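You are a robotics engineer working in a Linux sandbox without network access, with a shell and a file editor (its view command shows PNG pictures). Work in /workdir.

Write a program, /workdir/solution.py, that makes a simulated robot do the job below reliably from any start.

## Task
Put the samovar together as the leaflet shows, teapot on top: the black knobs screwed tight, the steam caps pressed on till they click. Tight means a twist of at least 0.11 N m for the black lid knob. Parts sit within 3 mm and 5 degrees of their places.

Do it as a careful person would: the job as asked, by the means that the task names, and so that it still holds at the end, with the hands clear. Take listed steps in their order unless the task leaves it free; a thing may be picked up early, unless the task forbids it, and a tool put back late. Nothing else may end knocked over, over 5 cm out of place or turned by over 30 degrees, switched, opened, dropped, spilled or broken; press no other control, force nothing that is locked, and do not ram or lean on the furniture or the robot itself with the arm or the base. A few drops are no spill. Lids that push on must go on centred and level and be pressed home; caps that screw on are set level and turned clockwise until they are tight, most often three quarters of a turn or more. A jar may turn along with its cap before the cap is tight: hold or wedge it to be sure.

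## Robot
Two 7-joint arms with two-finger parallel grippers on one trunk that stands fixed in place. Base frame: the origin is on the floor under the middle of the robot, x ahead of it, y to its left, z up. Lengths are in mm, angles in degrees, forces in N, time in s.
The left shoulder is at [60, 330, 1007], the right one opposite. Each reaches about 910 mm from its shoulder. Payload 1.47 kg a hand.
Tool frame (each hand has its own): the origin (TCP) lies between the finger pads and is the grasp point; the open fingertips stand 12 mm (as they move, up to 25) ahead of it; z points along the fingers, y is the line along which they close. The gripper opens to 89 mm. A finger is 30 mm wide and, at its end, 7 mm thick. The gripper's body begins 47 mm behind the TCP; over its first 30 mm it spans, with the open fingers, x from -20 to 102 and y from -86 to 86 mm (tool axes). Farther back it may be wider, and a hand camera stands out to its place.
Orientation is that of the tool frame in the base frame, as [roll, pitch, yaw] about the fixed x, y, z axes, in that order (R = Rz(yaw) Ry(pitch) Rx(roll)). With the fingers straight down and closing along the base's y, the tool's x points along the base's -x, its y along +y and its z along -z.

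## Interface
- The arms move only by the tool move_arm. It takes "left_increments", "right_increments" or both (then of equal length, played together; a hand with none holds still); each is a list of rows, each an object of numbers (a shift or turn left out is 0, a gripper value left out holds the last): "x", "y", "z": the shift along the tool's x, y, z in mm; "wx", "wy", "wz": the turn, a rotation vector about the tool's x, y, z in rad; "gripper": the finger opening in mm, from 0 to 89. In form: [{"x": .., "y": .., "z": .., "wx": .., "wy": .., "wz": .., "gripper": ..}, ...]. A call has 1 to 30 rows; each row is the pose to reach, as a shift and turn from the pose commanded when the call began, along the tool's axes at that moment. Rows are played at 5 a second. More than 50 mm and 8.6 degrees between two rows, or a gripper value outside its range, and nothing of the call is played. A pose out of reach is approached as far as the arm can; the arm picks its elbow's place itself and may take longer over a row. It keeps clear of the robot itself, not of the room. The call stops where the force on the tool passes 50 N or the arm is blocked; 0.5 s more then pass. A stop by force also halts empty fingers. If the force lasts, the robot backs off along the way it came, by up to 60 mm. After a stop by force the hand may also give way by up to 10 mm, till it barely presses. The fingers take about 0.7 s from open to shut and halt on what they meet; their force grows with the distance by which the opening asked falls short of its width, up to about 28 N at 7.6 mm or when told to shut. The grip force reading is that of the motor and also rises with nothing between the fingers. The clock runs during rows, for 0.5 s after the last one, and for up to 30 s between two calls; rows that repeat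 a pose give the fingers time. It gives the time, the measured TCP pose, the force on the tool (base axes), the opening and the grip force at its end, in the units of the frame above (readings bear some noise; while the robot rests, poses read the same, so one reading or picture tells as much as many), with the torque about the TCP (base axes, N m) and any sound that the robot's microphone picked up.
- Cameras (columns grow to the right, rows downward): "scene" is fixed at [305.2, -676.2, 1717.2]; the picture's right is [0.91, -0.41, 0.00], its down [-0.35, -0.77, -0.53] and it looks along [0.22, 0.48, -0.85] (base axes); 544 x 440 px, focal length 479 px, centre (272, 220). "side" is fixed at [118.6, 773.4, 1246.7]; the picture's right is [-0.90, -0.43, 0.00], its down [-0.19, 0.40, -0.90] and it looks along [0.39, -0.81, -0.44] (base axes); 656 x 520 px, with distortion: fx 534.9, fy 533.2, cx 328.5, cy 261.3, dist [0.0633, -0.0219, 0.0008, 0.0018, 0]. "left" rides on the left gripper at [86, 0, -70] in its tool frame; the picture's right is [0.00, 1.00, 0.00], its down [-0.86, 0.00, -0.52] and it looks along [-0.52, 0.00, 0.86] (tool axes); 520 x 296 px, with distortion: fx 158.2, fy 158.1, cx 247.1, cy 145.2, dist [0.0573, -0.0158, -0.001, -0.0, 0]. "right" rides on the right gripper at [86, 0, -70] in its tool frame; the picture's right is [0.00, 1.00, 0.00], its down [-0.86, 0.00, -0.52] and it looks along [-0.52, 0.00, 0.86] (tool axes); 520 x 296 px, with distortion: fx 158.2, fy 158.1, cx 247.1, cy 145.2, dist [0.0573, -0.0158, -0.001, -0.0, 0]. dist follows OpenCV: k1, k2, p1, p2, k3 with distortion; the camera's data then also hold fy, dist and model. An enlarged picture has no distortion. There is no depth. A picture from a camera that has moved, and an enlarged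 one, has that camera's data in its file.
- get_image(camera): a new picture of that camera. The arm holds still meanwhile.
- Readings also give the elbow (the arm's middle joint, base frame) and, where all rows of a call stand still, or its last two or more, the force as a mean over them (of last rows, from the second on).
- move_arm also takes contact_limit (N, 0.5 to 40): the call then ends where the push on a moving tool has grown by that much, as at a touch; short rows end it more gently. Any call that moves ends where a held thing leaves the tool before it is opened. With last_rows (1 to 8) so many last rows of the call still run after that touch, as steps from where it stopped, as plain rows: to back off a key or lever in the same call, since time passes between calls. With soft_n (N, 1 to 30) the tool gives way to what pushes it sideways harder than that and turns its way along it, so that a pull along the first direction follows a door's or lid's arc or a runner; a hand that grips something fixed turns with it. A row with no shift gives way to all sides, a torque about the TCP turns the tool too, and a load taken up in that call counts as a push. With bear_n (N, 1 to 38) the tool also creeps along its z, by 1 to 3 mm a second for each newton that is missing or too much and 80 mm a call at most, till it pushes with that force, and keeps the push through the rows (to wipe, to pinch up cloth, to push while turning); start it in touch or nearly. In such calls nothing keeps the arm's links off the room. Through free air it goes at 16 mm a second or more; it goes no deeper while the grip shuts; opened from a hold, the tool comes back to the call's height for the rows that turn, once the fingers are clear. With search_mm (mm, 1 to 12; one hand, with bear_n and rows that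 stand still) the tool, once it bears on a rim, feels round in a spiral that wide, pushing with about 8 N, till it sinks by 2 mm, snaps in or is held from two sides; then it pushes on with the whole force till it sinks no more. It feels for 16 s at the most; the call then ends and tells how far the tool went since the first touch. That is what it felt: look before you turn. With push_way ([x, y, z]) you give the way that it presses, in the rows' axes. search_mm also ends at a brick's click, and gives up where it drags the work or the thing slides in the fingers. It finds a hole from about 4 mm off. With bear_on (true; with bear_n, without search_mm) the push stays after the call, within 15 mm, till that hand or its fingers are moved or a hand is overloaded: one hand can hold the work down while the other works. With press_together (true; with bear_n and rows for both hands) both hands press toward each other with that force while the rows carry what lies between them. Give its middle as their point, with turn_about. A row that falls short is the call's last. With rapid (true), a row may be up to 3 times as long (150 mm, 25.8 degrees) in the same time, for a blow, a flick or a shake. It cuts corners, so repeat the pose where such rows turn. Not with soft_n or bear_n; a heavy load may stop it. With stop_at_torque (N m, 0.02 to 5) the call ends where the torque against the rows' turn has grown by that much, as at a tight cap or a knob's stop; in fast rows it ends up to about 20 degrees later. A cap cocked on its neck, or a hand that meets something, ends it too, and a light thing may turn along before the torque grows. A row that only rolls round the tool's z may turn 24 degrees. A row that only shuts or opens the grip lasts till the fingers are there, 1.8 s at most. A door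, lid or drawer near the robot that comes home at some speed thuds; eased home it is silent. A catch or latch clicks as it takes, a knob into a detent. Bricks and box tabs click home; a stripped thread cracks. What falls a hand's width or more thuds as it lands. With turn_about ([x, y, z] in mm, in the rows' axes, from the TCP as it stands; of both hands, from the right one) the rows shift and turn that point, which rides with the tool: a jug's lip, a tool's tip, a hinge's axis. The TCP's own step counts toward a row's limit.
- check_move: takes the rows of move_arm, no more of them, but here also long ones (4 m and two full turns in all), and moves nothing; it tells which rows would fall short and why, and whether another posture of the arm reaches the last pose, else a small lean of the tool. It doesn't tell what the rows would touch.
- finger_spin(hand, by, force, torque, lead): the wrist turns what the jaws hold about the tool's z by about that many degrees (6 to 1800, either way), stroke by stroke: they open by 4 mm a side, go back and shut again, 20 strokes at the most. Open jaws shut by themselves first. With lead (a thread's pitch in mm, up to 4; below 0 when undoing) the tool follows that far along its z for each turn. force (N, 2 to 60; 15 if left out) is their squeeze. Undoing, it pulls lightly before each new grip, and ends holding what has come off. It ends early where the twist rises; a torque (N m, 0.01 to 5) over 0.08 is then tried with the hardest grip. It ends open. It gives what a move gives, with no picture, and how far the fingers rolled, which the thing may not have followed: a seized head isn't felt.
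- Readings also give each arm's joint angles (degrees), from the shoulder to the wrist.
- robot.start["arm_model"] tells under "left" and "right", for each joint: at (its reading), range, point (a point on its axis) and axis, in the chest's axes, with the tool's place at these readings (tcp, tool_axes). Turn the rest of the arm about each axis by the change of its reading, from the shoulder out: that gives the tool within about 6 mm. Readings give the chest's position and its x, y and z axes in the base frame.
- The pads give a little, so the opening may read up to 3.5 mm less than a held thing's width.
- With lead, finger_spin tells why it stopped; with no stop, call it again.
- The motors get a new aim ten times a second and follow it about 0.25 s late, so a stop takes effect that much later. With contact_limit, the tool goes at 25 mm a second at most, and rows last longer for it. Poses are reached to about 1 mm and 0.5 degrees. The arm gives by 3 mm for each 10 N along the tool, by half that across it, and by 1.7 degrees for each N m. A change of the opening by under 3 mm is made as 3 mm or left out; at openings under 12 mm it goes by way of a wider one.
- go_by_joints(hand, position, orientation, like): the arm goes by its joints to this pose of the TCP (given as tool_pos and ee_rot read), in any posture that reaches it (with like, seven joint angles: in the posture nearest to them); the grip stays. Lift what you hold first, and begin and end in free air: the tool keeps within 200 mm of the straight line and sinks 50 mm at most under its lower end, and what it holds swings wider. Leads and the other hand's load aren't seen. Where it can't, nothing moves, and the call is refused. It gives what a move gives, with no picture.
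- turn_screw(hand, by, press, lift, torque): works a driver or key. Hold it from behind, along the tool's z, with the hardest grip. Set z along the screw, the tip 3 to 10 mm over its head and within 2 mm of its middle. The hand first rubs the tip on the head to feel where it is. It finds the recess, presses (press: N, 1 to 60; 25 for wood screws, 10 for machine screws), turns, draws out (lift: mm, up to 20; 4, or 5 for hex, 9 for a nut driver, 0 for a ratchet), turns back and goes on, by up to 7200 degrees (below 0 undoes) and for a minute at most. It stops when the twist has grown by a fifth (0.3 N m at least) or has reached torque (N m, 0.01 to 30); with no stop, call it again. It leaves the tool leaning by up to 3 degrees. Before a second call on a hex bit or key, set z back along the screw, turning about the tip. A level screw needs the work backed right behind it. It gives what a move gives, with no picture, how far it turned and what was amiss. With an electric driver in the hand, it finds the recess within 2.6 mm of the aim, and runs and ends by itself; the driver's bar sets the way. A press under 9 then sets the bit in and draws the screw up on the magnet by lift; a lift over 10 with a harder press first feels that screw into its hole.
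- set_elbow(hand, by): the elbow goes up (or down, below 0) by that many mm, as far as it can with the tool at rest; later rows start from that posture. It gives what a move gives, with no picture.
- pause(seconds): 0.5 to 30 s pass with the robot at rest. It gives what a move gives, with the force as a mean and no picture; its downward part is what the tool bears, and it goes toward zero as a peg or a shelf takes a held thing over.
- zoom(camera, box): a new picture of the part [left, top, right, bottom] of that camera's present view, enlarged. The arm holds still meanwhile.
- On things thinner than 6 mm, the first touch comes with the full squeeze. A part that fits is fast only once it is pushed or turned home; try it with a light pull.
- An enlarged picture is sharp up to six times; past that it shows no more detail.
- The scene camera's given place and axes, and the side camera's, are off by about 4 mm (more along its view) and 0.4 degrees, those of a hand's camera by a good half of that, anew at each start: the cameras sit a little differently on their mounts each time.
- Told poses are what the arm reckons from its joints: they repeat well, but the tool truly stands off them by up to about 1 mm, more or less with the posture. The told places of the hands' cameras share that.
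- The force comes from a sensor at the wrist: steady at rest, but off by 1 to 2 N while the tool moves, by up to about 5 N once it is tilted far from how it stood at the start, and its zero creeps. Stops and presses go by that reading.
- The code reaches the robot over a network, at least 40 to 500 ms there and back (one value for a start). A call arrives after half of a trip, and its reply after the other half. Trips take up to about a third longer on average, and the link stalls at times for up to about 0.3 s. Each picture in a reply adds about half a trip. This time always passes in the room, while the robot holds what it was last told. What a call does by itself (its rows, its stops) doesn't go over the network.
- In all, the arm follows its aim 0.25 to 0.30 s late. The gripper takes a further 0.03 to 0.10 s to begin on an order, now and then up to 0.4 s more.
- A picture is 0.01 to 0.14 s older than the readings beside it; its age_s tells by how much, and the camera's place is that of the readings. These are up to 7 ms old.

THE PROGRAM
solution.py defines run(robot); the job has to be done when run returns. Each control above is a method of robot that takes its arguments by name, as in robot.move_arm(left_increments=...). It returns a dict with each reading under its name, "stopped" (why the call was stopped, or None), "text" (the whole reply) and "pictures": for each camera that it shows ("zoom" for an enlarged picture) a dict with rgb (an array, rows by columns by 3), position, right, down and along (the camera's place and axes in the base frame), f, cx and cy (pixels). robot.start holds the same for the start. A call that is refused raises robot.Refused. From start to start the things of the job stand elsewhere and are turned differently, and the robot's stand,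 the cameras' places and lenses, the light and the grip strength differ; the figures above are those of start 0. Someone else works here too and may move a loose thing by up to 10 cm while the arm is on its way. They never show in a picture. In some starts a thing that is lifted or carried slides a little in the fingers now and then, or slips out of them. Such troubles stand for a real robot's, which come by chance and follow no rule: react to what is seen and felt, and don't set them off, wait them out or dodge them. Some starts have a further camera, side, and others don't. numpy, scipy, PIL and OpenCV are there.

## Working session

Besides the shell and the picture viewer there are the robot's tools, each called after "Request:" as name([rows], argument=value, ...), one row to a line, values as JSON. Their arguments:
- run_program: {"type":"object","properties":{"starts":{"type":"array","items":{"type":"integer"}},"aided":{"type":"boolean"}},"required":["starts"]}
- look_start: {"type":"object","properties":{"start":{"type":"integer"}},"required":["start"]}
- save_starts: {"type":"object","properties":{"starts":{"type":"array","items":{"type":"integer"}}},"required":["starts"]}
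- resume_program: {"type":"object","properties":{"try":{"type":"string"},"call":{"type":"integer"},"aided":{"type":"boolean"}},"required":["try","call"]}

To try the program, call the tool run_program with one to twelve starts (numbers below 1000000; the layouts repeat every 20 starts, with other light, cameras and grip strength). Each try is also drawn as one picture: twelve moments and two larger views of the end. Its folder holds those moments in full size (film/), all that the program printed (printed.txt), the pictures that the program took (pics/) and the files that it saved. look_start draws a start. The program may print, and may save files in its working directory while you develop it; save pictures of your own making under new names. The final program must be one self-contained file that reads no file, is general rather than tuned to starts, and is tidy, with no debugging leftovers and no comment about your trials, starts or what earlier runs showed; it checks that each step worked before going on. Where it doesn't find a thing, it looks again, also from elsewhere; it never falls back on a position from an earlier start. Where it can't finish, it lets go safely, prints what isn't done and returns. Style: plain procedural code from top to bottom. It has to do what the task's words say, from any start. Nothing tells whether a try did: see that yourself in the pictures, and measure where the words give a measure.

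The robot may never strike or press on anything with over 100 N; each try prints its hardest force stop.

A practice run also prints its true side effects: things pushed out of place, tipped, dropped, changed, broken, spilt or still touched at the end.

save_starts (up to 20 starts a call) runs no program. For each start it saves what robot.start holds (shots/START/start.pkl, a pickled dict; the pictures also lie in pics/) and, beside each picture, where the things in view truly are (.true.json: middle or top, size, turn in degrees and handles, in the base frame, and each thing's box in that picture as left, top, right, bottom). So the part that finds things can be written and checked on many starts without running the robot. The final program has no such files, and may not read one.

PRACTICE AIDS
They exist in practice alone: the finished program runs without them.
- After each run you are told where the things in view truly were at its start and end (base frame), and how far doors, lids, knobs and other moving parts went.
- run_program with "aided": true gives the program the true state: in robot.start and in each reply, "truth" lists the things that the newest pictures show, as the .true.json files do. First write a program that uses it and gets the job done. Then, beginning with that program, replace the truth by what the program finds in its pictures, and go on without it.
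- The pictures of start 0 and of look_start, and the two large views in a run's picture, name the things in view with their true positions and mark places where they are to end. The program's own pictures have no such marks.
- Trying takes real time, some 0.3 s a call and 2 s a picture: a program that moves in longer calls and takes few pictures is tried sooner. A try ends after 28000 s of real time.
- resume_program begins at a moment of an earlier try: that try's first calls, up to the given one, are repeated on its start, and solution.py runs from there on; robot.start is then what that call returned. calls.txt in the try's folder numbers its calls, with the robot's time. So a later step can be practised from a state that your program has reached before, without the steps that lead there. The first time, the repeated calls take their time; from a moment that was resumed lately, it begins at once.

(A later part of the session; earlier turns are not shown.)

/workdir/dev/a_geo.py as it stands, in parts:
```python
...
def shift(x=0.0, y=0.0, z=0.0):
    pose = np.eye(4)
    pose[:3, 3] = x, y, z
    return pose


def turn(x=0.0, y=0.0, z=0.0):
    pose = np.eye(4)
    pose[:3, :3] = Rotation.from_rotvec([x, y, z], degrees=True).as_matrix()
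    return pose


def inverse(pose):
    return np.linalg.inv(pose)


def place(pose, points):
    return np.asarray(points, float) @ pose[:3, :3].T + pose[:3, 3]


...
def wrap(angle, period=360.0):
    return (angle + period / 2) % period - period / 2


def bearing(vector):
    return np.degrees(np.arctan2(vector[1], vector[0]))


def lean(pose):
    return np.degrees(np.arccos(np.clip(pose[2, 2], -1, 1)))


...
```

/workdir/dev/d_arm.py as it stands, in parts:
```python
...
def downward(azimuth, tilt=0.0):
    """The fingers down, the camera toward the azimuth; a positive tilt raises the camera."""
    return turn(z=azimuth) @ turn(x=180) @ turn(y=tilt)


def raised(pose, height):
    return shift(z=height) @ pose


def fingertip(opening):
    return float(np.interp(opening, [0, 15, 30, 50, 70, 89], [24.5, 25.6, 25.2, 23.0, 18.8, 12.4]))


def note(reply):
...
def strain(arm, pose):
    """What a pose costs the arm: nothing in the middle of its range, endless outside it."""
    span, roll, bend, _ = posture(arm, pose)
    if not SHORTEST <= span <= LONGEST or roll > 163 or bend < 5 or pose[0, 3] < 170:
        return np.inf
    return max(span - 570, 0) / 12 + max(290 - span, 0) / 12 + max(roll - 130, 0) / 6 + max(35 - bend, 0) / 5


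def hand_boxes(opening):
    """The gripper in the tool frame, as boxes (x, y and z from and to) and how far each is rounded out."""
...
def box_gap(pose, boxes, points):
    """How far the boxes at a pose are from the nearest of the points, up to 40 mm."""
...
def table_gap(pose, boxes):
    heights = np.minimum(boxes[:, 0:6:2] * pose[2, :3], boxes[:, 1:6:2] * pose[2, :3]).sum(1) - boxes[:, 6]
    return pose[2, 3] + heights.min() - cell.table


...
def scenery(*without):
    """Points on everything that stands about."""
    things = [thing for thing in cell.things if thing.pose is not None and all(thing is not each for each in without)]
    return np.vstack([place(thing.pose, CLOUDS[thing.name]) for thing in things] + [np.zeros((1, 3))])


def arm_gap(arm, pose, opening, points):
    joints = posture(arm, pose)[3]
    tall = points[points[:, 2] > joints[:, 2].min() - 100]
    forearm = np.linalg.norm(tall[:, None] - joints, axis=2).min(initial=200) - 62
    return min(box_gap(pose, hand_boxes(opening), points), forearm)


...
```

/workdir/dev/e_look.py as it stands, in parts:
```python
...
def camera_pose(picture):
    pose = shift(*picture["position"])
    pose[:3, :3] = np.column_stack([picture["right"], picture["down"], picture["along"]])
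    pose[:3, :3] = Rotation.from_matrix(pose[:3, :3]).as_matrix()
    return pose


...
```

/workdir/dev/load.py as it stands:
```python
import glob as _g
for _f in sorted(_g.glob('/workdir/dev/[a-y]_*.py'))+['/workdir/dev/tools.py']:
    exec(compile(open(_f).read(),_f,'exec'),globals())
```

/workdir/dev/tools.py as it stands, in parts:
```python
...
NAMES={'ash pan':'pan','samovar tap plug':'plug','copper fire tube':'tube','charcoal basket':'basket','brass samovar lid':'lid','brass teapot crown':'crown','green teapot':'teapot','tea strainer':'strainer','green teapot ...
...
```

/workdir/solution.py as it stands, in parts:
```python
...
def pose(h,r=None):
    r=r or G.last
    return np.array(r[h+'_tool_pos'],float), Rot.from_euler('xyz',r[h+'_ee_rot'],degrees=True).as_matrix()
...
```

```bash
cd /workdir; cat > dev/f_plan.py <<'E'


# ---------------------------------------------------------------- choosing a hand and a grip

ROUND = 24
TILTS = (0, 8, -8, 16, -16, 24, -24, 32, -32, 40)
OUTWARD = np.array([1.0, 0.0, 0.0])


def part(title, contact, width, depth, entry, symmetry=ROUND, azimuths=(0,), tilts=TILTS, way=UP):
    """contact: where the pads take it, width apart and reaching depth lower; it goes home against way, and
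    touches its seat for the last entry millimetres; it looks the same after 1 / symmetry of a turn."""
    return SimpleNamespace(**locals())


PARTS = {
    "plug": part("tap plug", (0, 0, 47), 35.4, 12, 24, symmetry=2, azimuths=(90,)),
    "pan": part("ash pan", (53, 0, 9.5), 17, 7.5, 83, symmetry=1, tilts=(-28, -32, -36), way=OUTWARD),
    "tube": part("fire tube", (0, 0, 132), 44, 18, 107),
    "basket": part("charcoal basket", (0, 0, 108), 42.6, 4.5, 102),
    "lid": part("samovar lid", (0, 0, 23), 52, 9, 47, symmetry=2, azimuths=range(0, 180, 15)),
    "knob": part("lid knob", (0, 0, 19), 23, 10, 11.5),
    "cap": part("steam cap", (0, 0, 8), 16, 5.5, 10),
    "crown": part("teapot crown", (0, 0, 49), 85, 12, 23),
    "teapot": part("teapot", (0, 0, 59), 55, 5, 14, symmetry=1, azimuths=range(0, 360, 15)),
    "strainer": part("tea strainer", (0, 0, 40), 53, 4.5, 34),
    "teapot lid": part("teapot lid", (0, 0, 22), 16, 7.5, 6),
}


def alike(name, pose):
    """The poses in which a part looks as it does at this one."""
    count = PARTS[name].symmetry
    return [pose @ turn(z=index * 360 / count) for index in range(count)]


def grip_pose(kind, azimuth, tilt):
    """The tool's pose in a part's frame, so that the pads' lowest corner lies the part's depth under the contact."""
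    sine, cosine = abs(np.sin(np.radians(tilt))), np.cos(np.radians(tilt))
    inward = min(15, kind.depth / max(2 * sine, 1e-6))
    overlap = (kind.depth - inward * sine) / cosine
    return (shift(*kind.contact) @ downward(azimuth, tilt)
            @ shift(np.sign(tilt) * (15 - inward), 0, overlap - fingertip(kind.width)))


def grips(name):
    """The ways to hold a part that keep the rest of the hand off it, each with its cost."""
    kind = PARTS[name]
    for tilt in kind.tilts:
        for azimuth in kind.azimuths:
            grip = grip_pose(kind, azimuth, tilt)
            if all(box_gap(grip, hand_boxes(kind.width + slack), CLOUDS[name]) > gap
                   for slack, gap in ((6, 1.5), (16, 3))):
                yield abs(tilt) / 5, grip


def wide_open(name):
    return min(PARTS[name].width + 16, WIDEST)


def backed(pose, distance):
    return pose @ shift(z=-distance)


def hovering(name, pose, grip):
    """The tool drawn back along its fingers till they are well above the part."""
    tip = place(grip, [0, 0, fingertip(wide_open(name))])
    return backed(pose @ grip, (HEIGHTS[name] + 22 - tip[2]) / -grip[2, 2])


def drawn_out(name, seat, distance):
    return seat @ shift(*(PARTS[name].way * distance))


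def crowding(arm, poses, opening, points):
    """What it costs to have the hand so near to other things."""
    gap = min(arm_gap(arm, pose, opening, points) for pose in poses)
    if gap < 1 or min(table_gap(pose, hand_boxes(opening)) for pose in poses) < 1:
        return np.inf
    return max(16 - gap, 0) ** 2 / 12


def cheapest(options, further):
    """Of (cost, item) pairs the best one, once further(item) -> (cost, result) is added."""
    best = np.inf, None
    for cost, item in sorted(options, key=lambda option: option[0]):
        if cost >= best[0]:
            break
        more, result = further(item)
        if cost + more < best[0]:
            best = cost + more, result
    return best


def best_start(arm, thing, grip, points):
    """The cheapest way to take a thing with a grip: its cost, and the thing's pose as the grip sees it."""
    def stations(pose):
        return [pose @ grip, backed(pose @ grip, 20), hovering(thing.name, pose, grip), raised(pose @ grip, 30)]

    options = [(max(strain(arm, tool) for tool in stations(pose)), pose) for pose in alike(thing.name, thing.pose)]
    return cheapest(options, lambda pose: (crowding(arm, stations(pose), wide_open(thing.name), points), pose))


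def best_end(arm, name, goal, grip, points):
    """The cheapest way to bring a part to a goal with a grip: its cost, and the part's pose there."""
    def stations(pose):
        return [pose @ grip, backed(pose @ grip, 20), backed(pose @ grip, 45),
                drawn_out(name, pose, goal.entry + 15) @ grip]

    def cost(pose):
        astray = 0 if goal.side is None else abs(wrap(bearing((pose @ grip)[:3, 0]) - goal.side))
        return max(strain(arm, tool) for tool in stations(pose)) + (astray / 12) ** 2

    options = [(cost(pose), pose) for pose in alike(name, goal.pose)]
    return cheapest(options, lambda pose: (crowding(arm, stations(pose), PARTS[name].width + 7, points), pose))


def plan_move(thing, goal):
    """The best hand and grip to take a thing from where it stands to a goal, or None."""
    points = scenery(thing)

    def rate(option):
        arm, grip = option
        start_cost, start = best_start(arm, thing, grip, points)
        end_cost, end = best_end(arm, thing.name, goal, grip, points) if start_cost < np.inf else (np.inf, None)
        return start_cost + end_cost, SimpleNamespace(arm=arm, grip=grip, start=start, end=end)

    options = [(cost, (arm, grip)) for cost, grip in grips(thing.name) for arm in cell.arms.values()]
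    return cheapest(options, rate)
E
cat > dev/y_job.py <<'E'


# ---------------------------------------------------------------- the job

def step(name, host, seat, side=None):
    """A part, what it sits on, its pose on that, and from which side of that the camera is to look."""
    return SimpleNamespace(**locals())


LEAFLET = [
    step("plug", "boiler", TAP_AT @ shift(z=75) @ turn(z=90), side=180),
    step("pan", "boiler", shift(0, -33.5, 11.5) @ turn(z=-90)),
    step("tube", "boiler", shift(z=68)),
    step("basket", "tube", shift(z=43)),
    step("lid", "boiler", shift(z=169)),
    *[step("knob", "lid", stud @ shift(z=10), side=bearing(stud[:2, 3])) for stud in STUDS],
    *[step("cap", "lid", vent @ shift(z=10), side=bearing(vent[:2, 3])) for vent in VENTS],
    step("crown", "lid", shift(z=30)),
    step("teapot", "crown", shift(z=36) @ turn(z=90)),
    step("strainer", "teapot", shift(z=29)),
    step("teapot lid", "strainer", shift(z=38)),
]


def goal_of(task):
    host = next(thing for thing in cell.things if thing.name == task.host).pose
    side = None if task.side is None else task.side + bearing(host[:3, 0])
    return SimpleNamespace(pose=host @ task.seat, entry=PARTS[task.name].entry, side=side)


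def set_up(robot):
    start = robot.start
    cell.robot, cell.things, cell.working, cell.table = robot, [], None, 740.0
    cell.arms = {hand: SimpleNamespace(hand=hand, load=None, hold=None) for hand in HANDS}
    note(start)
    for hand, arm in cell.arms.items():
        arm.shoulder = np.array(start["chest position"]) + start["arm_model"][hand]["point"][0]
        arm.aim, arm.lens = arm.pose, start["pictures"][hand]
        arm.mount = inverse(arm.pose) @ camera_pose(arm.lens)
E
cat >> dev/tools.py <<'E'
YAW0={'lid':270,'teapot':180,'boiler':90}
def truth_pose(t):
    k=NAMES[t['name']]; yaw=t['yaw']+YAW0.get(k,0)
    if k=='boiler': return shift(t['centre'][0],t['centre'][1],t['foot_top_z'][0])@turn(z=yaw)@shift(36.7)
    if k=='leaflet': return shift(t['centre'][0]-96.5,t['centre'][1],t['foot_top_z'][0])
    return shift(t['centre'][0],t['centre'][1],t['foot_top_z'][0])@turn(z=yaw)
def shot_truth(s):
    T={}
    for f in sorted(glob.glob(f'/workdir/shots/{s}/pics/*.true.json')):
        for t in json.load(open(f))['things']: T[(t['name'],tuple(t['centre']))]=t
    return list(T.values())
def things_from(truths):
    cell.things=[SimpleNamespace(name=NAMES[t['name']],pose=truth_pose(t),fitted='boiler' in t['name']) for t in truths]
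    cell.boiler=[t for t in cell.things if t.name=='boiler'][0]
    if not any(t.name=='leaflet' for t in cell.things): cell.things.append(SimpleNamespace(name='leaflet',pose=cell.boiler.pose@shift(100,-290),fitted=False))
    cell.things.append(SimpleNamespace(name='ring',pose=cell.boiler.pose@shift(-187,-120),fitted=False))
def desc(T): return '[%.1f %.1f %.1f | az %.1f lean %.1f]'%(*T[:3,3],bearing(T[:3,0]),min(lean(T),180-lean(T)))
E
cat > dev/t_plan.py <<'E'
exec(open('dev/load.py').read())
for s in map(int,sys.argv[1:]):
    set_up(SimpleNamespace(start=pickle.load(open(f'shots/{s}/start.pkl','rb'))))
    things_from(shot_truth(s)); out=[]; t0=time.time()
    for task in LEAFLET:
        c=[t for t in cell.things if t.name==task.name and not t.fitted]
        if not c: out.append(task.name+':unseen'); 
        goal=goal_of(task)
        if c:
            cost,p=plan_move(c[0],goal); th=c[0]
            out.append(f"{task.name}:{'NONE' if p is None else '%s%.0f/%.0f'%(p.arm.hand[0],np.degrees(np.arcsin(p.grip[2,0])),cost)}")
        else: th=SimpleNamespace(name=task.name); cell.things.append(th)
        th.pose=goal.pose; th.fitted=True
    print(s,cell.boiler.pose[:2,3],' '.join(out),'%.0fs'%(time.time()-t0),flush=True)
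E
(python dev/t_plan.py 0 1 2 3 4 5 6 7 8 9 > /tmp/a.txt &  python dev/t_plan.py 10 11 12 13 14 15 16 17 18 19 >/tmp/b.txt; wait); cat /tmp/a.txt /tmp/b.txt
```

```text
Traceback (most recent call last):
  File "/workdir/dev/t_plan.py", line 1, in <module>
    exec(open('dev/load.py').read())
    ~~~~^^^^^^^^^^^^^^^^^^^^^^^^^^^^
  File "<string>", line 3, in <module>
  File "/workdir/dev/t_plan.py", line 1, in <module>
    exec(open('dev/load.py').read())
    ~~~~^^^^^^^^^^^^^^^^^^^^^^^^^^^^
  File "<string>", line 3, in <module>
  File "/workdir/dev/t_plan.py", line 1, in <module>
    exec(open('dev/load.py').read())
    ~~~~^^^^^^^^^^^^^^^^^^^^^^^^^^^^
  File "<string>", line 3, in <module>
  File "/workdir/dev/t_plan.py", line 1, in <module>
    exec(open('dev/load.py').read())
    ~~~~^^^^^^^^^^^^^^^^^^^^^^^^^^^^
  File "<string>", line 3, in <module>
  File "/workdir/dev/t_plan.py", line 1, in <module>
    exec(open('dev/load.py').read())
    ~~~~^^^^^^^^^^^^^^^^^^^^^^^^^^^^
  File "<string>", line 3, in <module>
  File "/workdir/dev/t_plan.py", line 1, in <module>
    exec(open('dev/load.py').read())
    ~~~~^^^^^^^^^^^^^^^^^^^^^^^^^^^^
  File "<string>", line 3, in <module>
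  File "/workdir/dev/t_plan.py", line 1, in <module>
    exec(open('dev/load.py').read())
    ~~~~^^^^^^^^^^^^^^^^^^^^^^^^^^^^
  File "<string>", line 3, in <module>
  File "/workdir/dev/t_plan.py", line 1, in <module>
    exec(open('dev/load.py').read())
    ~~~~^^^^^^^^^^^^^^^^^^^^^^^^^^^^
  File "<string>", line 3, in <module>
  File "/workdir/dev/t_plan.py", line 1, in <module>
    exec(open('dev/load.py').read())
    ~~~~^^^^^^^^^^^^^^^^^^^^^^^^^^^^
  File "<string>", line 3, in <module>
  File "/workdir/dev/t_plan.py", line 1, in <module>
    exec(open('dev/load.py').read())
    ~~~~^^^^^^^^^^^^^^^^^^^^^^^^^^^^
  File "<string>", line 3, in <module>
  File "/workdir/dev/t_plan.py", line 1, in <module>
    exec(open('dev/load.py').read())
    ~~~~^^^^^^^^^^^^^^^^^^^^^^^^^^^^
  File "<string>", line 3, in <module>
  File "/workdir/dev/t_plan.py", line 1, in <module>
    exec(open('dev/load.py').read())
    ~~~~^^^^^^^^^^^^^^^^^^^^^^^^^^^^
  File "<string>", line 3, in <module>
  File "/workdir/dev/t_plan.py", line 1, in <module>
    exec(open('dev/load.py').read())
    ~~~~^^^^^^^^^^^^^^^^^^^^^^^^^^^^
  File "<string>", line 3, in <module>
  File "/workdir/dev/t_plan.py", line 1, in <module>
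    exec(open('dev/load.py').read())
    ~~~~^^^^^^^^^^^^^^^^^^^^^^^^^^^^
  File "<string>", line 3, in <module>
  File "/workdir/dev/t_plan.py", line 1, in <module>
    exec(open('dev/load.py').read())
    ~~~~^^^^^^^^^^^^^^^^^^^^^^^^^^^^
  File "<string>", line 3, in <module>
  File "/workdir/dev/t_plan.py", line 1, in <module>
    exec(open('dev/load.py').read())
    ~~~~^^^^^^^^^^^^^^^^^^^^^^^^^^^^
  File "<string>", line 3, in <module>
  File "/workdir/dev/t_plan.py", line 1, in <module>
    exec(open('dev/load.py').read())
    ~~~~^^^^^^^^^^^^^^^^^^^^^^^^^^^^
  File "<string>", line 3, in <module>
  File "/workdir/dev/t_plan.py", line 1, in <module>
    exec(open('dev/load.py').read())
    ~~~~^^^^^^^^^^^^^^^^^^^^^^^^^^^^
  File "<string>", line 3, in <module>
  File "/workdir/dev/t_plan.py", line 1, in <module>
    exec(open('dev/load.py').read())
    ~~~~^^^^^^^^^^^^^^^^^^^^^^^^^^^^
  File "<string>", line 3, in <module>
  File "/workdir/dev/t_plan.py", line 1, in <module>
    exec(open('dev/load.py').read())
    ~~~~^^^^^^^^^^^^^^^^^^^^^^^^^^^^
  File "<string>", line 3, in <module>
  File "/workdir/dev/t_plan.py", line 1, in <module>
    exec(open('dev/load.py').read())
    ~~~~^^^^^^^^^^^^^^^^^^^^^^^^^^^^
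  File "<string>", line 3, in <module>
  File "/workdir/dev/t_plan.py", line 1, in <module>
    exec(open('dev/load.py').read())
    ~~~~^^^^^^^^^^^^^^^^^^^^^^^^^^^^
  File "<string>", line 3, in <module>
  File "/workdir/dev/t_plan.py", line 1, in <module>
    exec(open('dev/load.py').read())
    ~~~~^^^^^^^^^^^^^^^^^^^^^^^^^^^^
  File "<string>", line 3, in <module>
  File "/workdir/dev/t_plan.py", line 1, in <module>
    exec(open('dev/load.py').read())
    ~~~~^^^^^^^^^^^^^^^^^^^^^^^^^^^^
  File "<string>", line 3, in <module>
  File "/workdir/dev/t_plan.py", line 1, in <module>
    exec(open('dev/load.py').read())
    ~~~~^^^^^^^^^^^^^^^^^^^^^^^^^^^^
  File "<string>", line 3, in <module>
  File "/workdir/dev/t_plan.py", line 1, in <module>
    exec(open('dev/load.py').read())
    ~~~~^^^^^^^^^^^^^^^^^^^^^^^^^^^^
  File "<string>", line 3, in <module>
  File "/workdir/dev/t_plan.py", line 1, in <module>
    exec(open('dev/load.py').read())
    ~~~~^^^^^^^^^^^^^^^^^^^^^^^^^^^^
  File "<string>", line 3, in <module>
  File "/workdir/dev/t_plan.py", line 1, in <module>
    exec(open('dev/load.py').read())
    ~~~~^^^^^^^^^^^^^^^^^^^^^^^^^^^^
  File "<string>", line 3, in <module>
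  File "/workdir/dev/t_plan.py", line 1, in <module>
    exec(open('dev/load.py').read())
    ~~~~^^^^^^^^^^^^^^^^^^^^^^^^^^^^
  File "<string>", line 3, in <module>
  File "/workdir/dev/t_plan.py", line 1, in <module>
    exec(open('dev/load.py').read())
    ~~~~^^^^^^^^^^^^^^^^^^^^^^^^^^^^
  File "<string>", line 3, in <module>
  File "/workdir/dev/t_plan.py", line 1, in <module>
    exec(open('dev/load.py').read())
    ~~~~^^^^^^^^^^^^^^^^^^^^^^^^^^^^
  File "<string>", line 3, in <module>
  File "/workdir/dev/t_plan.py", line 1, in <module>
    exec(open('dev/load.py').read())
    ~~~~^^^^^^^^^^^^^^^^^^^^^^^^^^^^
  File "<string>", line 3, in <module>
  File "/workdir/dev/t_plan.py", line 1, in <module>
    exec(open('dev/load.py').read())
    ~~~~^^^^^^^^^^^^^^^^^^^^^^^^^^^^
  File "<string>", line 3, in <module>
  File "/workdir/dev/t_plan.py", line 1, in <module>
    exec(open('dev/load.py').read())
    ~~~~^^^^^^^^^^^^^^^^^^^^^^^^^^^^
  File "<string>", line 3, in <module>
  File "/workdir/dev/t_plan.py", line 1, in <module>
    exec(open('dev/load.py').read())
    ~~~~^^^^^^^^^^^^^^^^^^^^^^^^^^^^
  File "<string>", line 3, in <module>
  File "/workdir/dev/t_plan.py", line 1, in <module>
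    exec(open('dev/load.py').read())
    ~~~~^^^^^^^^^^^^^^^^^^^^^^^^^^^^
  File "<string>", line 3, in <module>
  File "/workdir/dev/t_plan.py", line 1, in <module>
    exec(open('dev/load.py').read())
    ~~~~^^^^^^^^^^^^^^^^^^^^^^^^^^^^
  File "<string>", line 3, in <module>
  File "/workdir/dev/t_plan.py", line 1, in <module>
    exec(open('dev/load.py').read())
    ~~~~^^^^^^^^^^^^^^^^^^^^^^^^^^^^
  File "<string>", line 3, in <module>
  File "/workdir/dev/t_plan.py", line 1, in <module>
    exec(open('dev/load.py').read())
    ~~~~^^^^^^^^^^^^^^^^^^^^^^^^^^^^
  File "<string>", line 3, in <module>
  File "/workdir/dev/t_plan.py", line 1, in <module>
    exec(open('dev/load.py').read())
    ~~~~^^^^^^^^^^^^^^^^^^^^^^^^^^^^
  File "<string>", line 3, in <module>
  File "/workdir/dev/t_plan.py", line 1, in <module>
    exec(open('dev/load.py').read())
    ~~~~^^^^^^^^^^^^^^^^^^^^^^^^^^^^
  File "<string>", line 3, in <module>
  File "/workdir/dev/t_plan.py", line 1, in <module>
    exec(open('dev/load.py').read())
    ~~~~^^^^^^^^^^^^^^^^^^^^^^^^^^^^
  File "<string>", line 3, in <module>
  File "/workdir/dev/t_plan.py", line 1, in <module>
    exec(open('dev/load.py').read())
    ~~~~^^^^^^^^^^^^^^^^^^^^^^^^^^^^
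  File "<string>", line 3, in <module>
  File "/workdir/dev/t_plan.py", line 1, in <module>
    exec(open('dev/load.py').read())
    ~~~~^^^^^^^^^^^^^^^^^^^^^^^^^^^^
  File "<string>", line 3, in <module>
  File "/workdir/dev/t_plan.py", line 1, in <module>
    exec(open('dev/load.py').read())
    ~~~~^^^^^^^^^^^^^^^^^^^^^^^^^^^^
  File "<string>", line 3, in <module>
  File "/workdir/dev/t_plan.py", line 1, in <module>
    exec(open('dev/load.py').read())
    ~~~~^^^^^^^^^^^^^^^^^^^^^^^^^^^^
  File "<string>", line 3, in <module>
  File "/workdir/dev/t_plan.py", line 1, in <module>
    exec(open('dev/load.py').read())
    ~~~~^^^^^^^^^^^^^^^^^^^^^^^^^^^^
  File "<string>", line 3, in <module>
  File "/workdir/dev/t_plan.py", line 1, in <module>
    exec(open('dev/load.py').read())
    ~~~~^^^^^^^^^^^^^^^^^^^^^^^^^^^^
  File "<string>", line 3, in <module>
  File "/workdir/dev/t_plan.py", line 1, in <module>
    exec(open('dev/load.py').read())
    ~~~~^^^^^^^^^^^^^^^^^^^^^^^^^^^^
  File "<string>", line 3, in <module>
  File "/workdir/dev/t_plan.py", line 1, in <module>
    exec(open('dev/load.py').read())
    ~~~~^^^^^^^^^^^^^^^^^^^^^^^^^^^^
  File "<string>", line 3, in <module>
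  File "/workdir/dev/t_plan.py", line 1, in <module>
    exec(open('dev/load.py').read())
    ~~~~^^^^^^^^^^^^^^^^^^^^^^^^^^^^
  File "<string>", line 3, in <module>
  File "/workdir/dev/t_plan.py", line 1, in <module>
    exec(open('dev/load.py').read())
    ~~~~^^^^^^^^^^^^^^^^^^^^^^^^^^^^
  File "<string>", line 3, in <module>
  File "/workdir/dev/t_plan.py", line 1, in <module>
    exec(open('dev/load.py').read())
    ~~~~^^^^^^^^^^^^^^^^^^^^^^^^^^^^
  File "<string>", line 3, in <module>
  File "/workdir/dev/t_plan.py", line 1, in <module>
    exec(open('dev/load.py').read())
    ~~~~^^^^^^^^^^^^^^^^^^^^^^^^^^^^
  File "<string>", line 3, in <module>
  File "/workdir/dev/t_plan.py", line 1, in <module>
    exec(open('dev/load.py').read())
    ~~~~^^^^^^^^^^^^^^^^^^^^^^^^^^^^
  File "<string>", line 3, in <module>
  File "/workdir/dev/t_plan.py", line 1, in <module>
    exec(open('dev/load.py').read())
    ~~~~^^^^^^^^^^^^^^^^^^^^^^^^^^^^
  File "<string>", line 3, in <module>
  File "/workdir/dev/t_plan.py", line 1, in <module>
    exec(open('dev/load.py').read())
    ~~~~^^^^^^^^^^^^^^^^^^^^^^^^^^^^
  File "<string>", line 3, in <module>
  File "/workdir/dev/t_plan.py", line 1, in <module>
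    exec(open('dev/load.py').read())
    ~~~~^^^^^^^^^^^^^^^^^^^^^^^^^^^^
  File "<string>", line 3, in <module>
  File "/workdir/dev/t_plan.py", line 1, in <module>
    exec(open('dev/load.py').read())
    ~~~~^^^^^^^^^^^^^^^^^^^^^^^^^^^^
  File "<string>", line 3, in <module>
  File "/workdir/dev/t_plan.py", line 1, in <module>
    exec(open('dev/load.py').read())
    ~~~~^^^^^^^^^^^^^^^^^^^^^^^^^^^^
  File "<string>", line 3, in <module>
  File "/workdir/dev/t_plan.py", line 1, in <module>
    exec(open('dev/load.py').read())
    ~~~~^^^^^^^^^^^^^^^^^^^^^^^^^^^^
  File "<string>", line 3, in <module>
  File "/workdir/dev/t_plan.py", line 1, in <module>
    exec(open('dev/load.py').read())
    ~~~~^^^^^^^^^^^^^^^^^^^^^^^^^^^^
  File "<string>", line 3, in <module>
  File "/workdir/dev/t_plan.py", line 1, in <module>
    exec(open('dev/load.py').read())
    ~~~~^^^^^^^^^^^^^^^^^^^^^^^^^^^^
  File "<string>", line 3, in <module>
  File "/workdir/dev/t_plan.py", line 1, in <module>
    exec(open('dev/load.py').read())
    ~~~~^^^^^^^^^^^^^^^^^^^^^^^^^^^^
  File "<string>", line 3, in <module>
  File "/workdir/dev/t_plan.py", line 1, in <module>
    exec(open('dev/load.py').read())
    ~~~~^^^^^^^^^^^^^^^^^^^^^^^^^^^^
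  File "<string>", line 3, in <module>
  File "/workdir/dev/t_plan.py", line 1, in <module>
    exec(open('dev/load.py').read())
    ~~~~^^^^^^^^^^^^^^^^^^^^^^^^^^^^
  File "<string>", line 3, in <module>
  File "/workdir/dev/t_plan.py", line 1, in <module>
    exec(open('dev/load.py').read())
    ~~~~^^^^^^^^^^^^^^^^^^^^^^^^^^^^
  File "<string>", line 3, in <module>
  File "/workdir/dev/t_plan.py", line 1, in <module>
    exec(open('dev/load.py').read())
    ~~~~^^^^^^^^^^^^^^^^^^^^^^^^^^^^
  File "<string>", line 3, in <module>
  File "/workdir/dev/t_plan.py", line 1, in <module>
    exec(open('dev/load.py').read())
    ~~~~^^^^^^^^^^^^^^^^^^^^^^^^^^^^
  File "<string>", line 3, in <module>
  File "/workdir/dev/t_plan.py", line 1, in <module>
    exec(open('dev/load.py').read())
    ~~~~^^^^^^^^^^^^^^^^^^^^^^^^^^^^
  File "<string>", line 3, in <module>
  File "/workdir/dev/t_plan.py", line 1, in <module>
    exec(open('dev/load.py').read())
    ~~~~^^^^^^^^^^^^^^^^^^^^^^^^^^^^
  File "<string>", line 3, in <module>
  File "/workdir/dev/t_plan.py", line 1, in <module>
    exec(open('dev/load.py').read())
    ~~~~^^^^^^^^^^^^^^^^^^^^^^^^^^^^
  File "<string>", line 3, in <module>
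  File "/workdir/dev/t_plan.py", line 1, in <module>
    exec(open('dev/load.py').read())
    ~~~~^^^^^^^^^^^^^^^^^^^^^^^^^^^^
  File "<string>", line 3, in <module>
  File "/workdir/dev/t_plan.py", line 1, in <module>
    exec(open('dev/load.py').read())
    ~~~~^^^^^^^^^^^^^^^^^^^^^^^^^^^^
  File "<string>", line 3, in <module>
  File "/workdir/dev/t_plan.py", line 1, in <module>
    exec(open('dev/load.py').read())
    ~~~~^^^^^^^^^^^^^^^^^^^^^^^^^^^^
  File "<string>", line 3, in <module>
  File "/workdir/dev/t_plan.py", line 1, in <module>
    exec(open('dev/load.py').read())
    ~~~~^^^^^^^^^^^^^^^^^^^^^^^^^^^^
  File "<string>", line 3, in <module>
  File "/workdir/dev/t_plan.py", line 1, in <module>
    exec(open('dev/load.py').read())
    ~~~~^^^^^^^^^^^^^^^^^^^^^^^^^^^^
  File "<string>", line 3, in <module>
  File "/workdir/dev/t_plan.py", line 1, in <module>
    exec(open('dev/load.py').read())
    ~~~~^^^^^^^^^^^^^^^^^^^^^^^^^^^^
  File "<string>", line 3, in <module>
  File "/workdir/dev/t_plan.py", line 1, in <module>
    exec(open('dev/load.py').read())
    ~~~~^^^^^^^^^^^^^^^^^^^^^^^^^^^^
  File "<string>", line 3, in <module>
  File "/workdir/dev/t_plan.py", line 1, in <module>
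    exec(open('dev/load.py').read())
    ~~~~^^^^^^^^^^^^^^^^^^^^^^^^^^^^
  File "<string>", line 3, in <module>
  File "/workdir/dev/t_plan.py", line 1, in <module>
    exec(open('dev/load.py').read())
    ~~~~^^^^^^^^^^^^^^^^^^^^^^^^^^^^
  File "<string>", line 3, in <module>
  File "/workdir/dev/t_plan.py", line 1, in <module>
    exec(open('dev/load.py').read())
    ~~~~^^^^^^^^^^^^^^^^^^^^^^^^^^^^
  File "<string>", line 3, in <module>
  File "/workdir/dev/t_plan.py", line 1, in <module>
    exec(open('dev/load.py').read())
    ~~~~^^^^^^^^^^^^^^^^^^^^^^^^^^^^
  File "<string>", line 3, in <module>
  File "/workdir/dev/t_plan.py", line 1, in <module>
    exec(open('dev/load.py').read())
    ~~~~^^^^^^^^^^^^^^^^^^^^^^^^^^^^
  File "<string>", line 3, in <module>
  File "/workdir/dev/t_plan.py", line 1, in <module>
    exec(open('dev/load.py').read())
    ~~~~^^^^^^^^^^^^^^^^^^^^^^^^^^^^
  File "<string>", line 3, in <module>
  File "/workdir/dev/t_plan.py", line 1, in <module>
    exec(open('dev/load.py').read())
    ~~~~^^^^^^^^^^^^^^^^^^^^^^^^^^^^
  File "<string>", line 3, in <module>
  File "/workdir/dev/t_plan.py", line 1, in <module>
    exec(open('dev/load.py').read())
    ~~~~^^^^^^^^^^^^^^^^^^^^^^^^^^^^
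  File "<string>", line 3, in <module>
  File "/workdir/dev/t_plan.py", line 1, in <module>
    exec(open('dev/load.py').read())
    ~~~~^^^^^^^^^^^^^^^^^^^^^^^^^^^^
  File "<string>", line 3, in <module>
  File "/workdir/dev/t_plan.py", line 1, in <module>
    exec(open('dev/load.py').read())
    ~~~~^^^^^^^^^^^^^^^^^^^^^^^^^^^^
  File "<string>", line 3, in <module>
  File "/workdir/dev/t_plan.py", line 1, in <module>
    exec(open('dev/load.py').read())
    ~~~~^^^^^^^^^^^^^^^^^^^^^^^^^^^^
  File "<string>", line 3, in <module>
  File "/workdir/dev/t_plan.py", line 1, in <module>
< truncated lines 363-3666 >
...oad.py').read())
    ~~~~^^^^^^^^^^^^^^^^^^^^^^^^^^^^
  File "<string>", line 3, in <module>
  File "/workdir/dev/t_plan.py", line 1, in <module>
    exec(open('dev/load.py').read())
    ~~~~^^^^^^^^^^^^^^^^^^^^^^^^^^^^
  File "<string>", line 3, in <module>
  File "/workdir/dev/t_plan.py", line 1, in <module>
    exec(open('dev/load.py').read())
    ~~~~^^^^^^^^^^^^^^^^^^^^^^^^^^^^
  File "<string>", line 3, in <module>
  File "/workdir/dev/t_plan.py", line 1, in <module>
    exec(open('dev/load.py').read())
    ~~~~^^^^^^^^^^^^^^^^^^^^^^^^^^^^
  File "<string>", line 3, in <module>
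  File "/workdir/dev/t_plan.py", line 1, in <module>
    exec(open('dev/load.py').read())
    ~~~~^^^^^^^^^^^^^^^^^^^^^^^^^^^^
  File "<string>", line 3, in <module>
  File "/workdir/dev/t_plan.py", line 1, in <module>
    exec(open('dev/load.py').read())
    ~~~~^^^^^^^^^^^^^^^^^^^^^^^^^^^^
  File "<string>", line 3, in <module>
  File "/workdir/dev/t_plan.py", line 1, in <module>
    exec(open('dev/load.py').read())
    ~~~~^^^^^^^^^^^^^^^^^^^^^^^^^^^^
  File "<string>", line 3, in <module>
  File "/workdir/dev/t_plan.py", line 1, in <module>
    exec(open('dev/load.py').read())
    ~~~~^^^^^^^^^^^^^^^^^^^^^^^^^^^^
  File "<string>", line 3, in <module>
  File "/workdir/dev/t_plan.py", line 1, in <module>
    exec(open('dev/load.py').read())
    ~~~~^^^^^^^^^^^^^^^^^^^^^^^^^^^^
  File "<string>", line 3, in <module>
  File "/workdir/dev/t_plan.py", line 1, in <module>
    exec(open('dev/load.py').read())
    ~~~~^^^^^^^^^^^^^^^^^^^^^^^^^^^^
  File "<string>", line 3, in <module>
  File "/workdir/dev/t_plan.py", line 1, in <module>
    exec(open('dev/load.py').read())
    ~~~~^^^^^^^^^^^^^^^^^^^^^^^^^^^^
  File "<string>", line 3, in <module>
  File "/workdir/dev/t_plan.py", line 1, in <module>
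    exec(open('dev/load.py').read())
    ~~~~^^^^^^^^^^^^^^^^^^^^^^^^^^^^
  File "<string>", line 3, in <module>
  File "/workdir/dev/t_plan.py", line 1, in <module>
    exec(open('dev/load.py').read())
    ~~~~^^^^^^^^^^^^^^^^^^^^^^^^^^^^
  File "<string>", line 3, in <module>
  File "/workdir/dev/t_plan.py", line 1, in <module>
    exec(open('dev/load.py').read())
    ~~~~^^^^^^^^^^^^^^^^^^^^^^^^^^^^
  File "<string>", line 3, in <module>
  File "/workdir/dev/t_plan.py", line 1, in <module>
    exec(open('dev/load.py').read())
    ~~~~^^^^^^^^^^^^^^^^^^^^^^^^^^^^
  File "<string>", line 3, in <module>
  File "/workdir/dev/t_plan.py", line 1, in <module>
    exec(open('dev/load.py').read())
    ~~~~^^^^^^^^^^^^^^^^^^^^^^^^^^^^
  File "<string>", line 3, in <module>
  File "/workdir/dev/t_plan.py", line 1, in <module>
    exec(open('dev/load.py').read())
    ~~~~^^^^^^^^^^^^^^^^^^^^^^^^^^^^
  File "<string>", line 3, in <module>
  File "/workdir/dev/t_plan.py", line 1, in <module>
    exec(open('dev/load.py').read())
    ~~~~^^^^^^^^^^^^^^^^^^^^^^^^^^^^
  File "<string>", line 3, in <module>
  File "/workdir/dev/t_plan.py", line 1, in <module>
    exec(open('dev/load.py').read())
    ~~~~^^^^^^^^^^^^^^^^^^^^^^^^^^^^
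  File "<string>", line 3, in <module>
  File "/workdir/dev/t_plan.py", line 1, in <module>
    exec(open('dev/load.py').read())
    ~~~~^^^^^^^^^^^^^^^^^^^^^^^^^^^^
  File "<string>", line 3, in <module>
  File "/workdir/dev/t_plan.py", line 1, in <module>
    exec(open('dev/load.py').read())
    ~~~~^^^^^^^^^^^^^^^^^^^^^^^^^^^^
  File "<string>", line 3, in <module>
  File "/workdir/dev/t_plan.py", line 1, in <module>
    exec(open('dev/load.py').read())
    ~~~~^^^^^^^^^^^^^^^^^^^^^^^^^^^^
  File "<string>", line 3, in <module>
  File "/workdir/dev/t_plan.py", line 1, in <module>
    exec(open('dev/load.py').read())
    ~~~~^^^^^^^^^^^^^^^^^^^^^^^^^^^^
  File "<string>", line 3, in <module>
  File "/workdir/dev/t_plan.py", line 1, in <module>
    exec(open('dev/load.py').read())
    ~~~~^^^^^^^^^^^^^^^^^^^^^^^^^^^^
  File "<string>", line 3, in <module>
  File "/workdir/dev/t_plan.py", line 1, in <module>
    exec(open('dev/load.py').read())
    ~~~~^^^^^^^^^^^^^^^^^^^^^^^^^^^^
  File "<string>", line 3, in <module>
  File "/workdir/dev/t_plan.py", line 1, in <module>
    exec(open('dev/load.py').read())
    ~~~~^^^^^^^^^^^^^^^^^^^^^^^^^^^^
  File "<string>", line 3, in <module>
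  File "/workdir/dev/t_plan.py", line 1, in <module>
    exec(open('dev/load.py').read())
    ~~~~^^^^^^^^^^^^^^^^^^^^^^^^^^^^
  File "<string>", line 3, in <module>
  File "/workdir/dev/t_plan.py", line 1, in <module>
    exec(open('dev/load.py').read())
    ~~~~^^^^^^^^^^^^^^^^^^^^^^^^^^^^
  File "<string>", line 3, in <module>
  File "/workdir/dev/t_plan.py", line 1, in <module>
    exec(open('dev/load.py').read())
    ~~~~^^^^^^^^^^^^^^^^^^^^^^^^^^^^
  File "<string>", line 3, in <module>
  File "/workdir/dev/t_plan.py", line 1, in <module>
    exec(open('dev/load.py').read())
    ~~~~^^^^^^^^^^^^^^^^^^^^^^^^^^^^
  File "<string>", line 3, in <module>
  File "/workdir/dev/t_plan.py", line 1, in <module>
    exec(open('dev/load.py').read())
    ~~~~^^^^^^^^^^^^^^^^^^^^^^^^^^^^
  File "<string>", line 3, in <module>
  File "/workdir/dev/t_plan.py", line 1, in <module>
    exec(open('dev/load.py').read())
    ~~~~^^^^^^^^^^^^^^^^^^^^^^^^^^^^
  File "<string>", line 3, in <module>
  File "/workdir/dev/t_plan.py", line 1, in <module>
    exec(open('dev/load.py').read())
    ~~~~^^^^^^^^^^^^^^^^^^^^^^^^^^^^
  File "<string>", line 3, in <module>
  File "/workdir/dev/t_plan.py", line 1, in <module>
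    exec(open('dev/load.py').read())
    ~~~~^^^^^^^^^^^^^^^^^^^^^^^^^^^^
  File "<string>", line 3, in <module>
  File "/workdir/dev/t_plan.py", line 1, in <module>
    exec(open('dev/load.py').read())
    ~~~~^^^^^^^^^^^^^^^^^^^^^^^^^^^^
  File "<string>", line 3, in <module>
  File "/workdir/dev/t_plan.py", line 1, in <module>
    exec(open('dev/load.py').read())
    ~~~~^^^^^^^^^^^^^^^^^^^^^^^^^^^^
  File "<string>", line 3, in <module>
  File "/workdir/dev/t_plan.py", line 1, in <module>
    exec(open('dev/load.py').read())
    ~~~~^^^^^^^^^^^^^^^^^^^^^^^^^^^^
  File "<string>", line 3, in <module>
  File "/workdir/dev/t_plan.py", line 1, in <module>
    exec(open('dev/load.py').read())
    ~~~~^^^^^^^^^^^^^^^^^^^^^^^^^^^^
  File "<string>", line 3, in <module>
  File "/workdir/dev/t_plan.py", line 1, in <module>
    exec(open('dev/load.py').read())
    ~~~~^^^^^^^^^^^^^^^^^^^^^^^^^^^^
  File "<string>", line 3, in <module>
  File "/workdir/dev/t_plan.py", line 1, in <module>
    exec(open('dev/load.py').read())
    ~~~~^^^^^^^^^^^^^^^^^^^^^^^^^^^^
  File "<string>", line 3, in <module>
  File "/workdir/dev/t_plan.py", line 1, in <module>
    exec(open('dev/load.py').read())
    ~~~~^^^^^^^^^^^^^^^^^^^^^^^^^^^^
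  File "<string>", line 3, in <module>
  File "/workdir/dev/t_plan.py", line 1, in <module>
    exec(open('dev/load.py').read())
    ~~~~^^^^^^^^^^^^^^^^^^^^^^^^^^^^
  File "<string>", line 3, in <module>
  File "/workdir/dev/t_plan.py", line 1, in <module>
    exec(open('dev/load.py').read())
    ~~~~^^^^^^^^^^^^^^^^^^^^^^^^^^^^
  File "<string>", line 3, in <module>
  File "/workdir/dev/t_plan.py", line 1, in <module>
    exec(open('dev/load.py').read())
    ~~~~^^^^^^^^^^^^^^^^^^^^^^^^^^^^
  File "<string>", line 3, in <module>
  File "/workdir/dev/t_plan.py", line 1, in <module>
    exec(open('dev/load.py').read())
    ~~~~^^^^^^^^^^^^^^^^^^^^^^^^^^^^
  File "<string>", line 3, in <module>
  File "/workdir/dev/t_plan.py", line 1, in <module>
    exec(open('dev/load.py').read())
    ~~~~^^^^^^^^^^^^^^^^^^^^^^^^^^^^
  File "<string>", line 3, in <module>
  File "/workdir/dev/t_plan.py", line 1, in <module>
    exec(open('dev/load.py').read())
    ~~~~^^^^^^^^^^^^^^^^^^^^^^^^^^^^
  File "<string>", line 3, in <module>
  File "/workdir/dev/t_plan.py", line 1, in <module>
    exec(open('dev/load.py').read())
    ~~~~^^^^^^^^^^^^^^^^^^^^^^^^^^^^
  File "<string>", line 3, in <module>
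  File "/workdir/dev/t_plan.py", line 1, in <module>
    exec(open('dev/load.py').read())
    ~~~~^^^^^^^^^^^^^^^^^^^^^^^^^^^^
  File "<string>", line 3, in <module>
  File "/workdir/dev/t_plan.py", line 1, in <module>
    exec(open('dev/load.py').read())
    ~~~~^^^^^^^^^^^^^^^^^^^^^^^^^^^^
  File "<string>", line 3, in <module>
  File "/workdir/dev/t_plan.py", line 1, in <module>
    exec(open('dev/load.py').read())
    ~~~~^^^^^^^^^^^^^^^^^^^^^^^^^^^^
  File "<string>", line 3, in <module>
  File "/workdir/dev/t_plan.py", line 1, in <module>
    exec(open('dev/load.py').read())
    ~~~~^^^^^^^^^^^^^^^^^^^^^^^^^^^^
  File "<string>", line 3, in <module>
  File "/workdir/dev/t_plan.py", line 1, in <module>
    exec(open('dev/load.py').read())
    ~~~~^^^^^^^^^^^^^^^^^^^^^^^^^^^^
  File "<string>", line 3, in <module>
  File "/workdir/dev/t_plan.py", line 1, in <module>
    exec(open('dev/load.py').read())
    ~~~~^^^^^^^^^^^^^^^^^^^^^^^^^^^^
  File "<string>", line 3, in <module>
  File "/workdir/dev/t_plan.py", line 1, in <module>
    exec(open('dev/load.py').read())
    ~~~~^^^^^^^^^^^^^^^^^^^^^^^^^^^^
  File "<string>", line 3, in <module>
  File "/workdir/dev/t_plan.py", line 1, in <module>
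    exec(open('dev/load.py').read())
    ~~~~^^^^^^^^^^^^^^^^^^^^^^^^^^^^
  File "<string>", line 3, in <module>
  File "/workdir/dev/t_plan.py", line 1, in <module>
    exec(open('dev/load.py').read())
    ~~~~^^^^^^^^^^^^^^^^^^^^^^^^^^^^
  File "<string>", line 3, in <module>
  File "/workdir/dev/t_plan.py", line 1, in <module>
    exec(open('dev/load.py').read())
    ~~~~^^^^^^^^^^^^^^^^^^^^^^^^^^^^
  File "<string>", line 3, in <module>
  File "/workdir/dev/t_plan.py", line 1, in <module>
    exec(open('dev/load.py').read())
    ~~~~^^^^^^^^^^^^^^^^^^^^^^^^^^^^
  File "<string>", line 3, in <module>
  File "/workdir/dev/t_plan.py", line 1, in <module>
    exec(open('dev/load.py').read())
    ~~~~^^^^^^^^^^^^^^^^^^^^^^^^^^^^
  File "<string>", line 3, in <module>
  File "/workdir/dev/t_plan.py", line 1, in <module>
    exec(open('dev/load.py').read())
    ~~~~^^^^^^^^^^^^^^^^^^^^^^^^^^^^
  File "<string>", line 3, in <module>
  File "/workdir/dev/t_plan.py", line 1, in <module>
    exec(open('dev/load.py').read())
    ~~~~^^^^^^^^^^^^^^^^^^^^^^^^^^^^
  File "<string>", line 3, in <module>
  File "/workdir/dev/t_plan.py", line 1, in <module>
    exec(open('dev/load.py').read())
    ~~~~^^^^^^^^^^^^^^^^^^^^^^^^^^^^
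  File "<string>", line 3, in <module>
  File "/workdir/dev/t_plan.py", line 1, in <module>
    exec(open('dev/load.py').read())
    ~~~~^^^^^^^^^^^^^^^^^^^^^^^^^^^^
  File "<string>", line 3, in <module>
  File "/workdir/dev/t_plan.py", line 1, in <module>
    exec(open('dev/load.py').read())
    ~~~~^^^^^^^^^^^^^^^^^^^^^^^^^^^^
  File "<string>", line 3, in <module>
  File "/workdir/dev/t_plan.py", line 1, in <module>
    exec(open('dev/load.py').read())
    ~~~~^^^^^^^^^^^^^^^^^^^^^^^^^^^^
  File "<string>", line 3, in <module>
  File "/workdir/dev/t_plan.py", line 1, in <module>
    exec(open('dev/load.py').read())
    ~~~~^^^^^^^^^^^^^^^^^^^^^^^^^^^^
  File "<string>", line 3, in <module>
  File "/workdir/dev/t_plan.py", line 1, in <module>
    exec(open('dev/load.py').read())
    ~~~~^^^^^^^^^^^^^^^^^^^^^^^^^^^^
  File "<string>", line 3, in <module>
  File "/workdir/dev/t_plan.py", line 1, in <module>
    exec(open('dev/load.py').read())
    ~~~~^^^^^^^^^^^^^^^^^^^^^^^^^^^^
  File "<string>", line 3, in <module>
  File "/workdir/dev/t_plan.py", line 1, in <module>
    exec(open('dev/load.py').read())
    ~~~~^^^^^^^^^^^^^^^^^^^^^^^^^^^^
  File "<string>", line 3, in <module>
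  File "/workdir/dev/t_plan.py", line 1, in <module>
    exec(open('dev/load.py').read())
    ~~~~^^^^^^^^^^^^^^^^^^^^^^^^^^^^
  File "<string>", line 3, in <module>
  File "/workdir/dev/t_plan.py", line 1, in <module>
    exec(open('dev/load.py').read())
    ~~~~^^^^^^^^^^^^^^^^^^^^^^^^^^^^
  File "<string>", line 3, in <module>
  File "/workdir/dev/t_plan.py", line 1, in <module>
    exec(open('dev/load.py').read())
    ~~~~^^^^^^^^^^^^^^^^^^^^^^^^^^^^
  File "<string>", line 3, in <module>
  File "/workdir/dev/t_plan.py", line 1, in <module>
    exec(open('dev/load.py').read())
    ~~~~^^^^^^^^^^^^^^^^^^^^^^^^^^^^
  File "<string>", line 3, in <module>
  File "/workdir/dev/t_plan.py", line 1, in <module>
    exec(open('dev/load.py').read())
    ~~~~^^^^^^^^^^^^^^^^^^^^^^^^^^^^
  File "<string>", line 3, in <module>
  File "/workdir/dev/t_plan.py", line 1, in <module>
    exec(open('dev/load.py').read())
    ~~~~^^^^^^^^^^^^^^^^^^^^^^^^^^^^
  File "<string>", line 3, in <module>
  File "/workdir/dev/t_plan.py", line 1, in <module>
    exec(open('dev/load.py').read())
    ~~~~^^^^^^^^^^^^^^^^^^^^^^^^^^^^
  File "<string>", line 3, in <module>
  File "/workdir/dev/t_plan.py", line 1, in <module>
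    exec(open('dev/load.py').read())
    ~~~~^^^^^^^^^^^^^^^^^^^^^^^^^^^^
  File "<string>", line 3, in <module>
  File "/workdir/dev/t_plan.py", line 1, in <module>
    exec(open('dev/load.py').read())
    ~~~~^^^^^^^^^^^^^^^^^^^^^^^^^^^^
  File "<string>", line 3, in <module>
  File "/workdir/dev/t_plan.py", line 1, in <module>
    exec(open('dev/load.py').read())
    ~~~~^^^^^^^^^^^^^^^^^^^^^^^^^^^^
  File "<string>", line 3, in <module>
  File "/workdir/dev/t_plan.py", line 1, in <module>
    exec(open('dev/load.py').read())
    ~~~~^^^^^^^^^^^^^^^^^^^^^^^^^^^^
  File "<string>", line 3, in <module>
  File "/workdir/dev/t_plan.py", line 1, in <module>
    exec(open('dev/load.py').read())
    ~~~~^^^^^^^^^^^^^^^^^^^^^^^^^^^^
  File "<string>", line 3, in <module>
  File "/workdir/dev/t_plan.py", line 1, in <module>
    exec(open('dev/load.py').read())
    ~~~~^^^^^^^^^^^^^^^^^^^^^^^^^^^^
  File "<string>", line 3, in <module>
  File "/workdir/dev/t_plan.py", line 1, in <module>
    exec(open('dev/load.py').read())
    ~~~~^^^^^^^^^^^^^^^^^^^^^^^^^^^^
  File "<string>", line 2, in <module>
    return list(iglob(pathname, root_dir=root_dir, dir_fd=dir_fd, recursive=recursive,
                      include_hidden=include_hidden))
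    for name in glob_in_dir(_join(root_dir, dirname), basename, dir_fd, dironly,
                ~~~~~~~~~~~^^^^^^^^^^^^^^^^^^^^^^^^^^^^^^^^^^^^^^^^^^^^^^^^^^^^^
                           include_hidden=include_hidden):
                           ^^^^^^^^^^^^^^^^^^^^^^^^^^^^^^
    names = _listdir(dirname, dir_fd, dironly)
    with contextlib.closing(_iterdir(dirname, dir_fd, dironly)) as it:
                            ~~~~~~~~^^^^^^^^^^^^^^^^^^^^^^^^^^
RecursionError: maximum recursion depth exceeded
```

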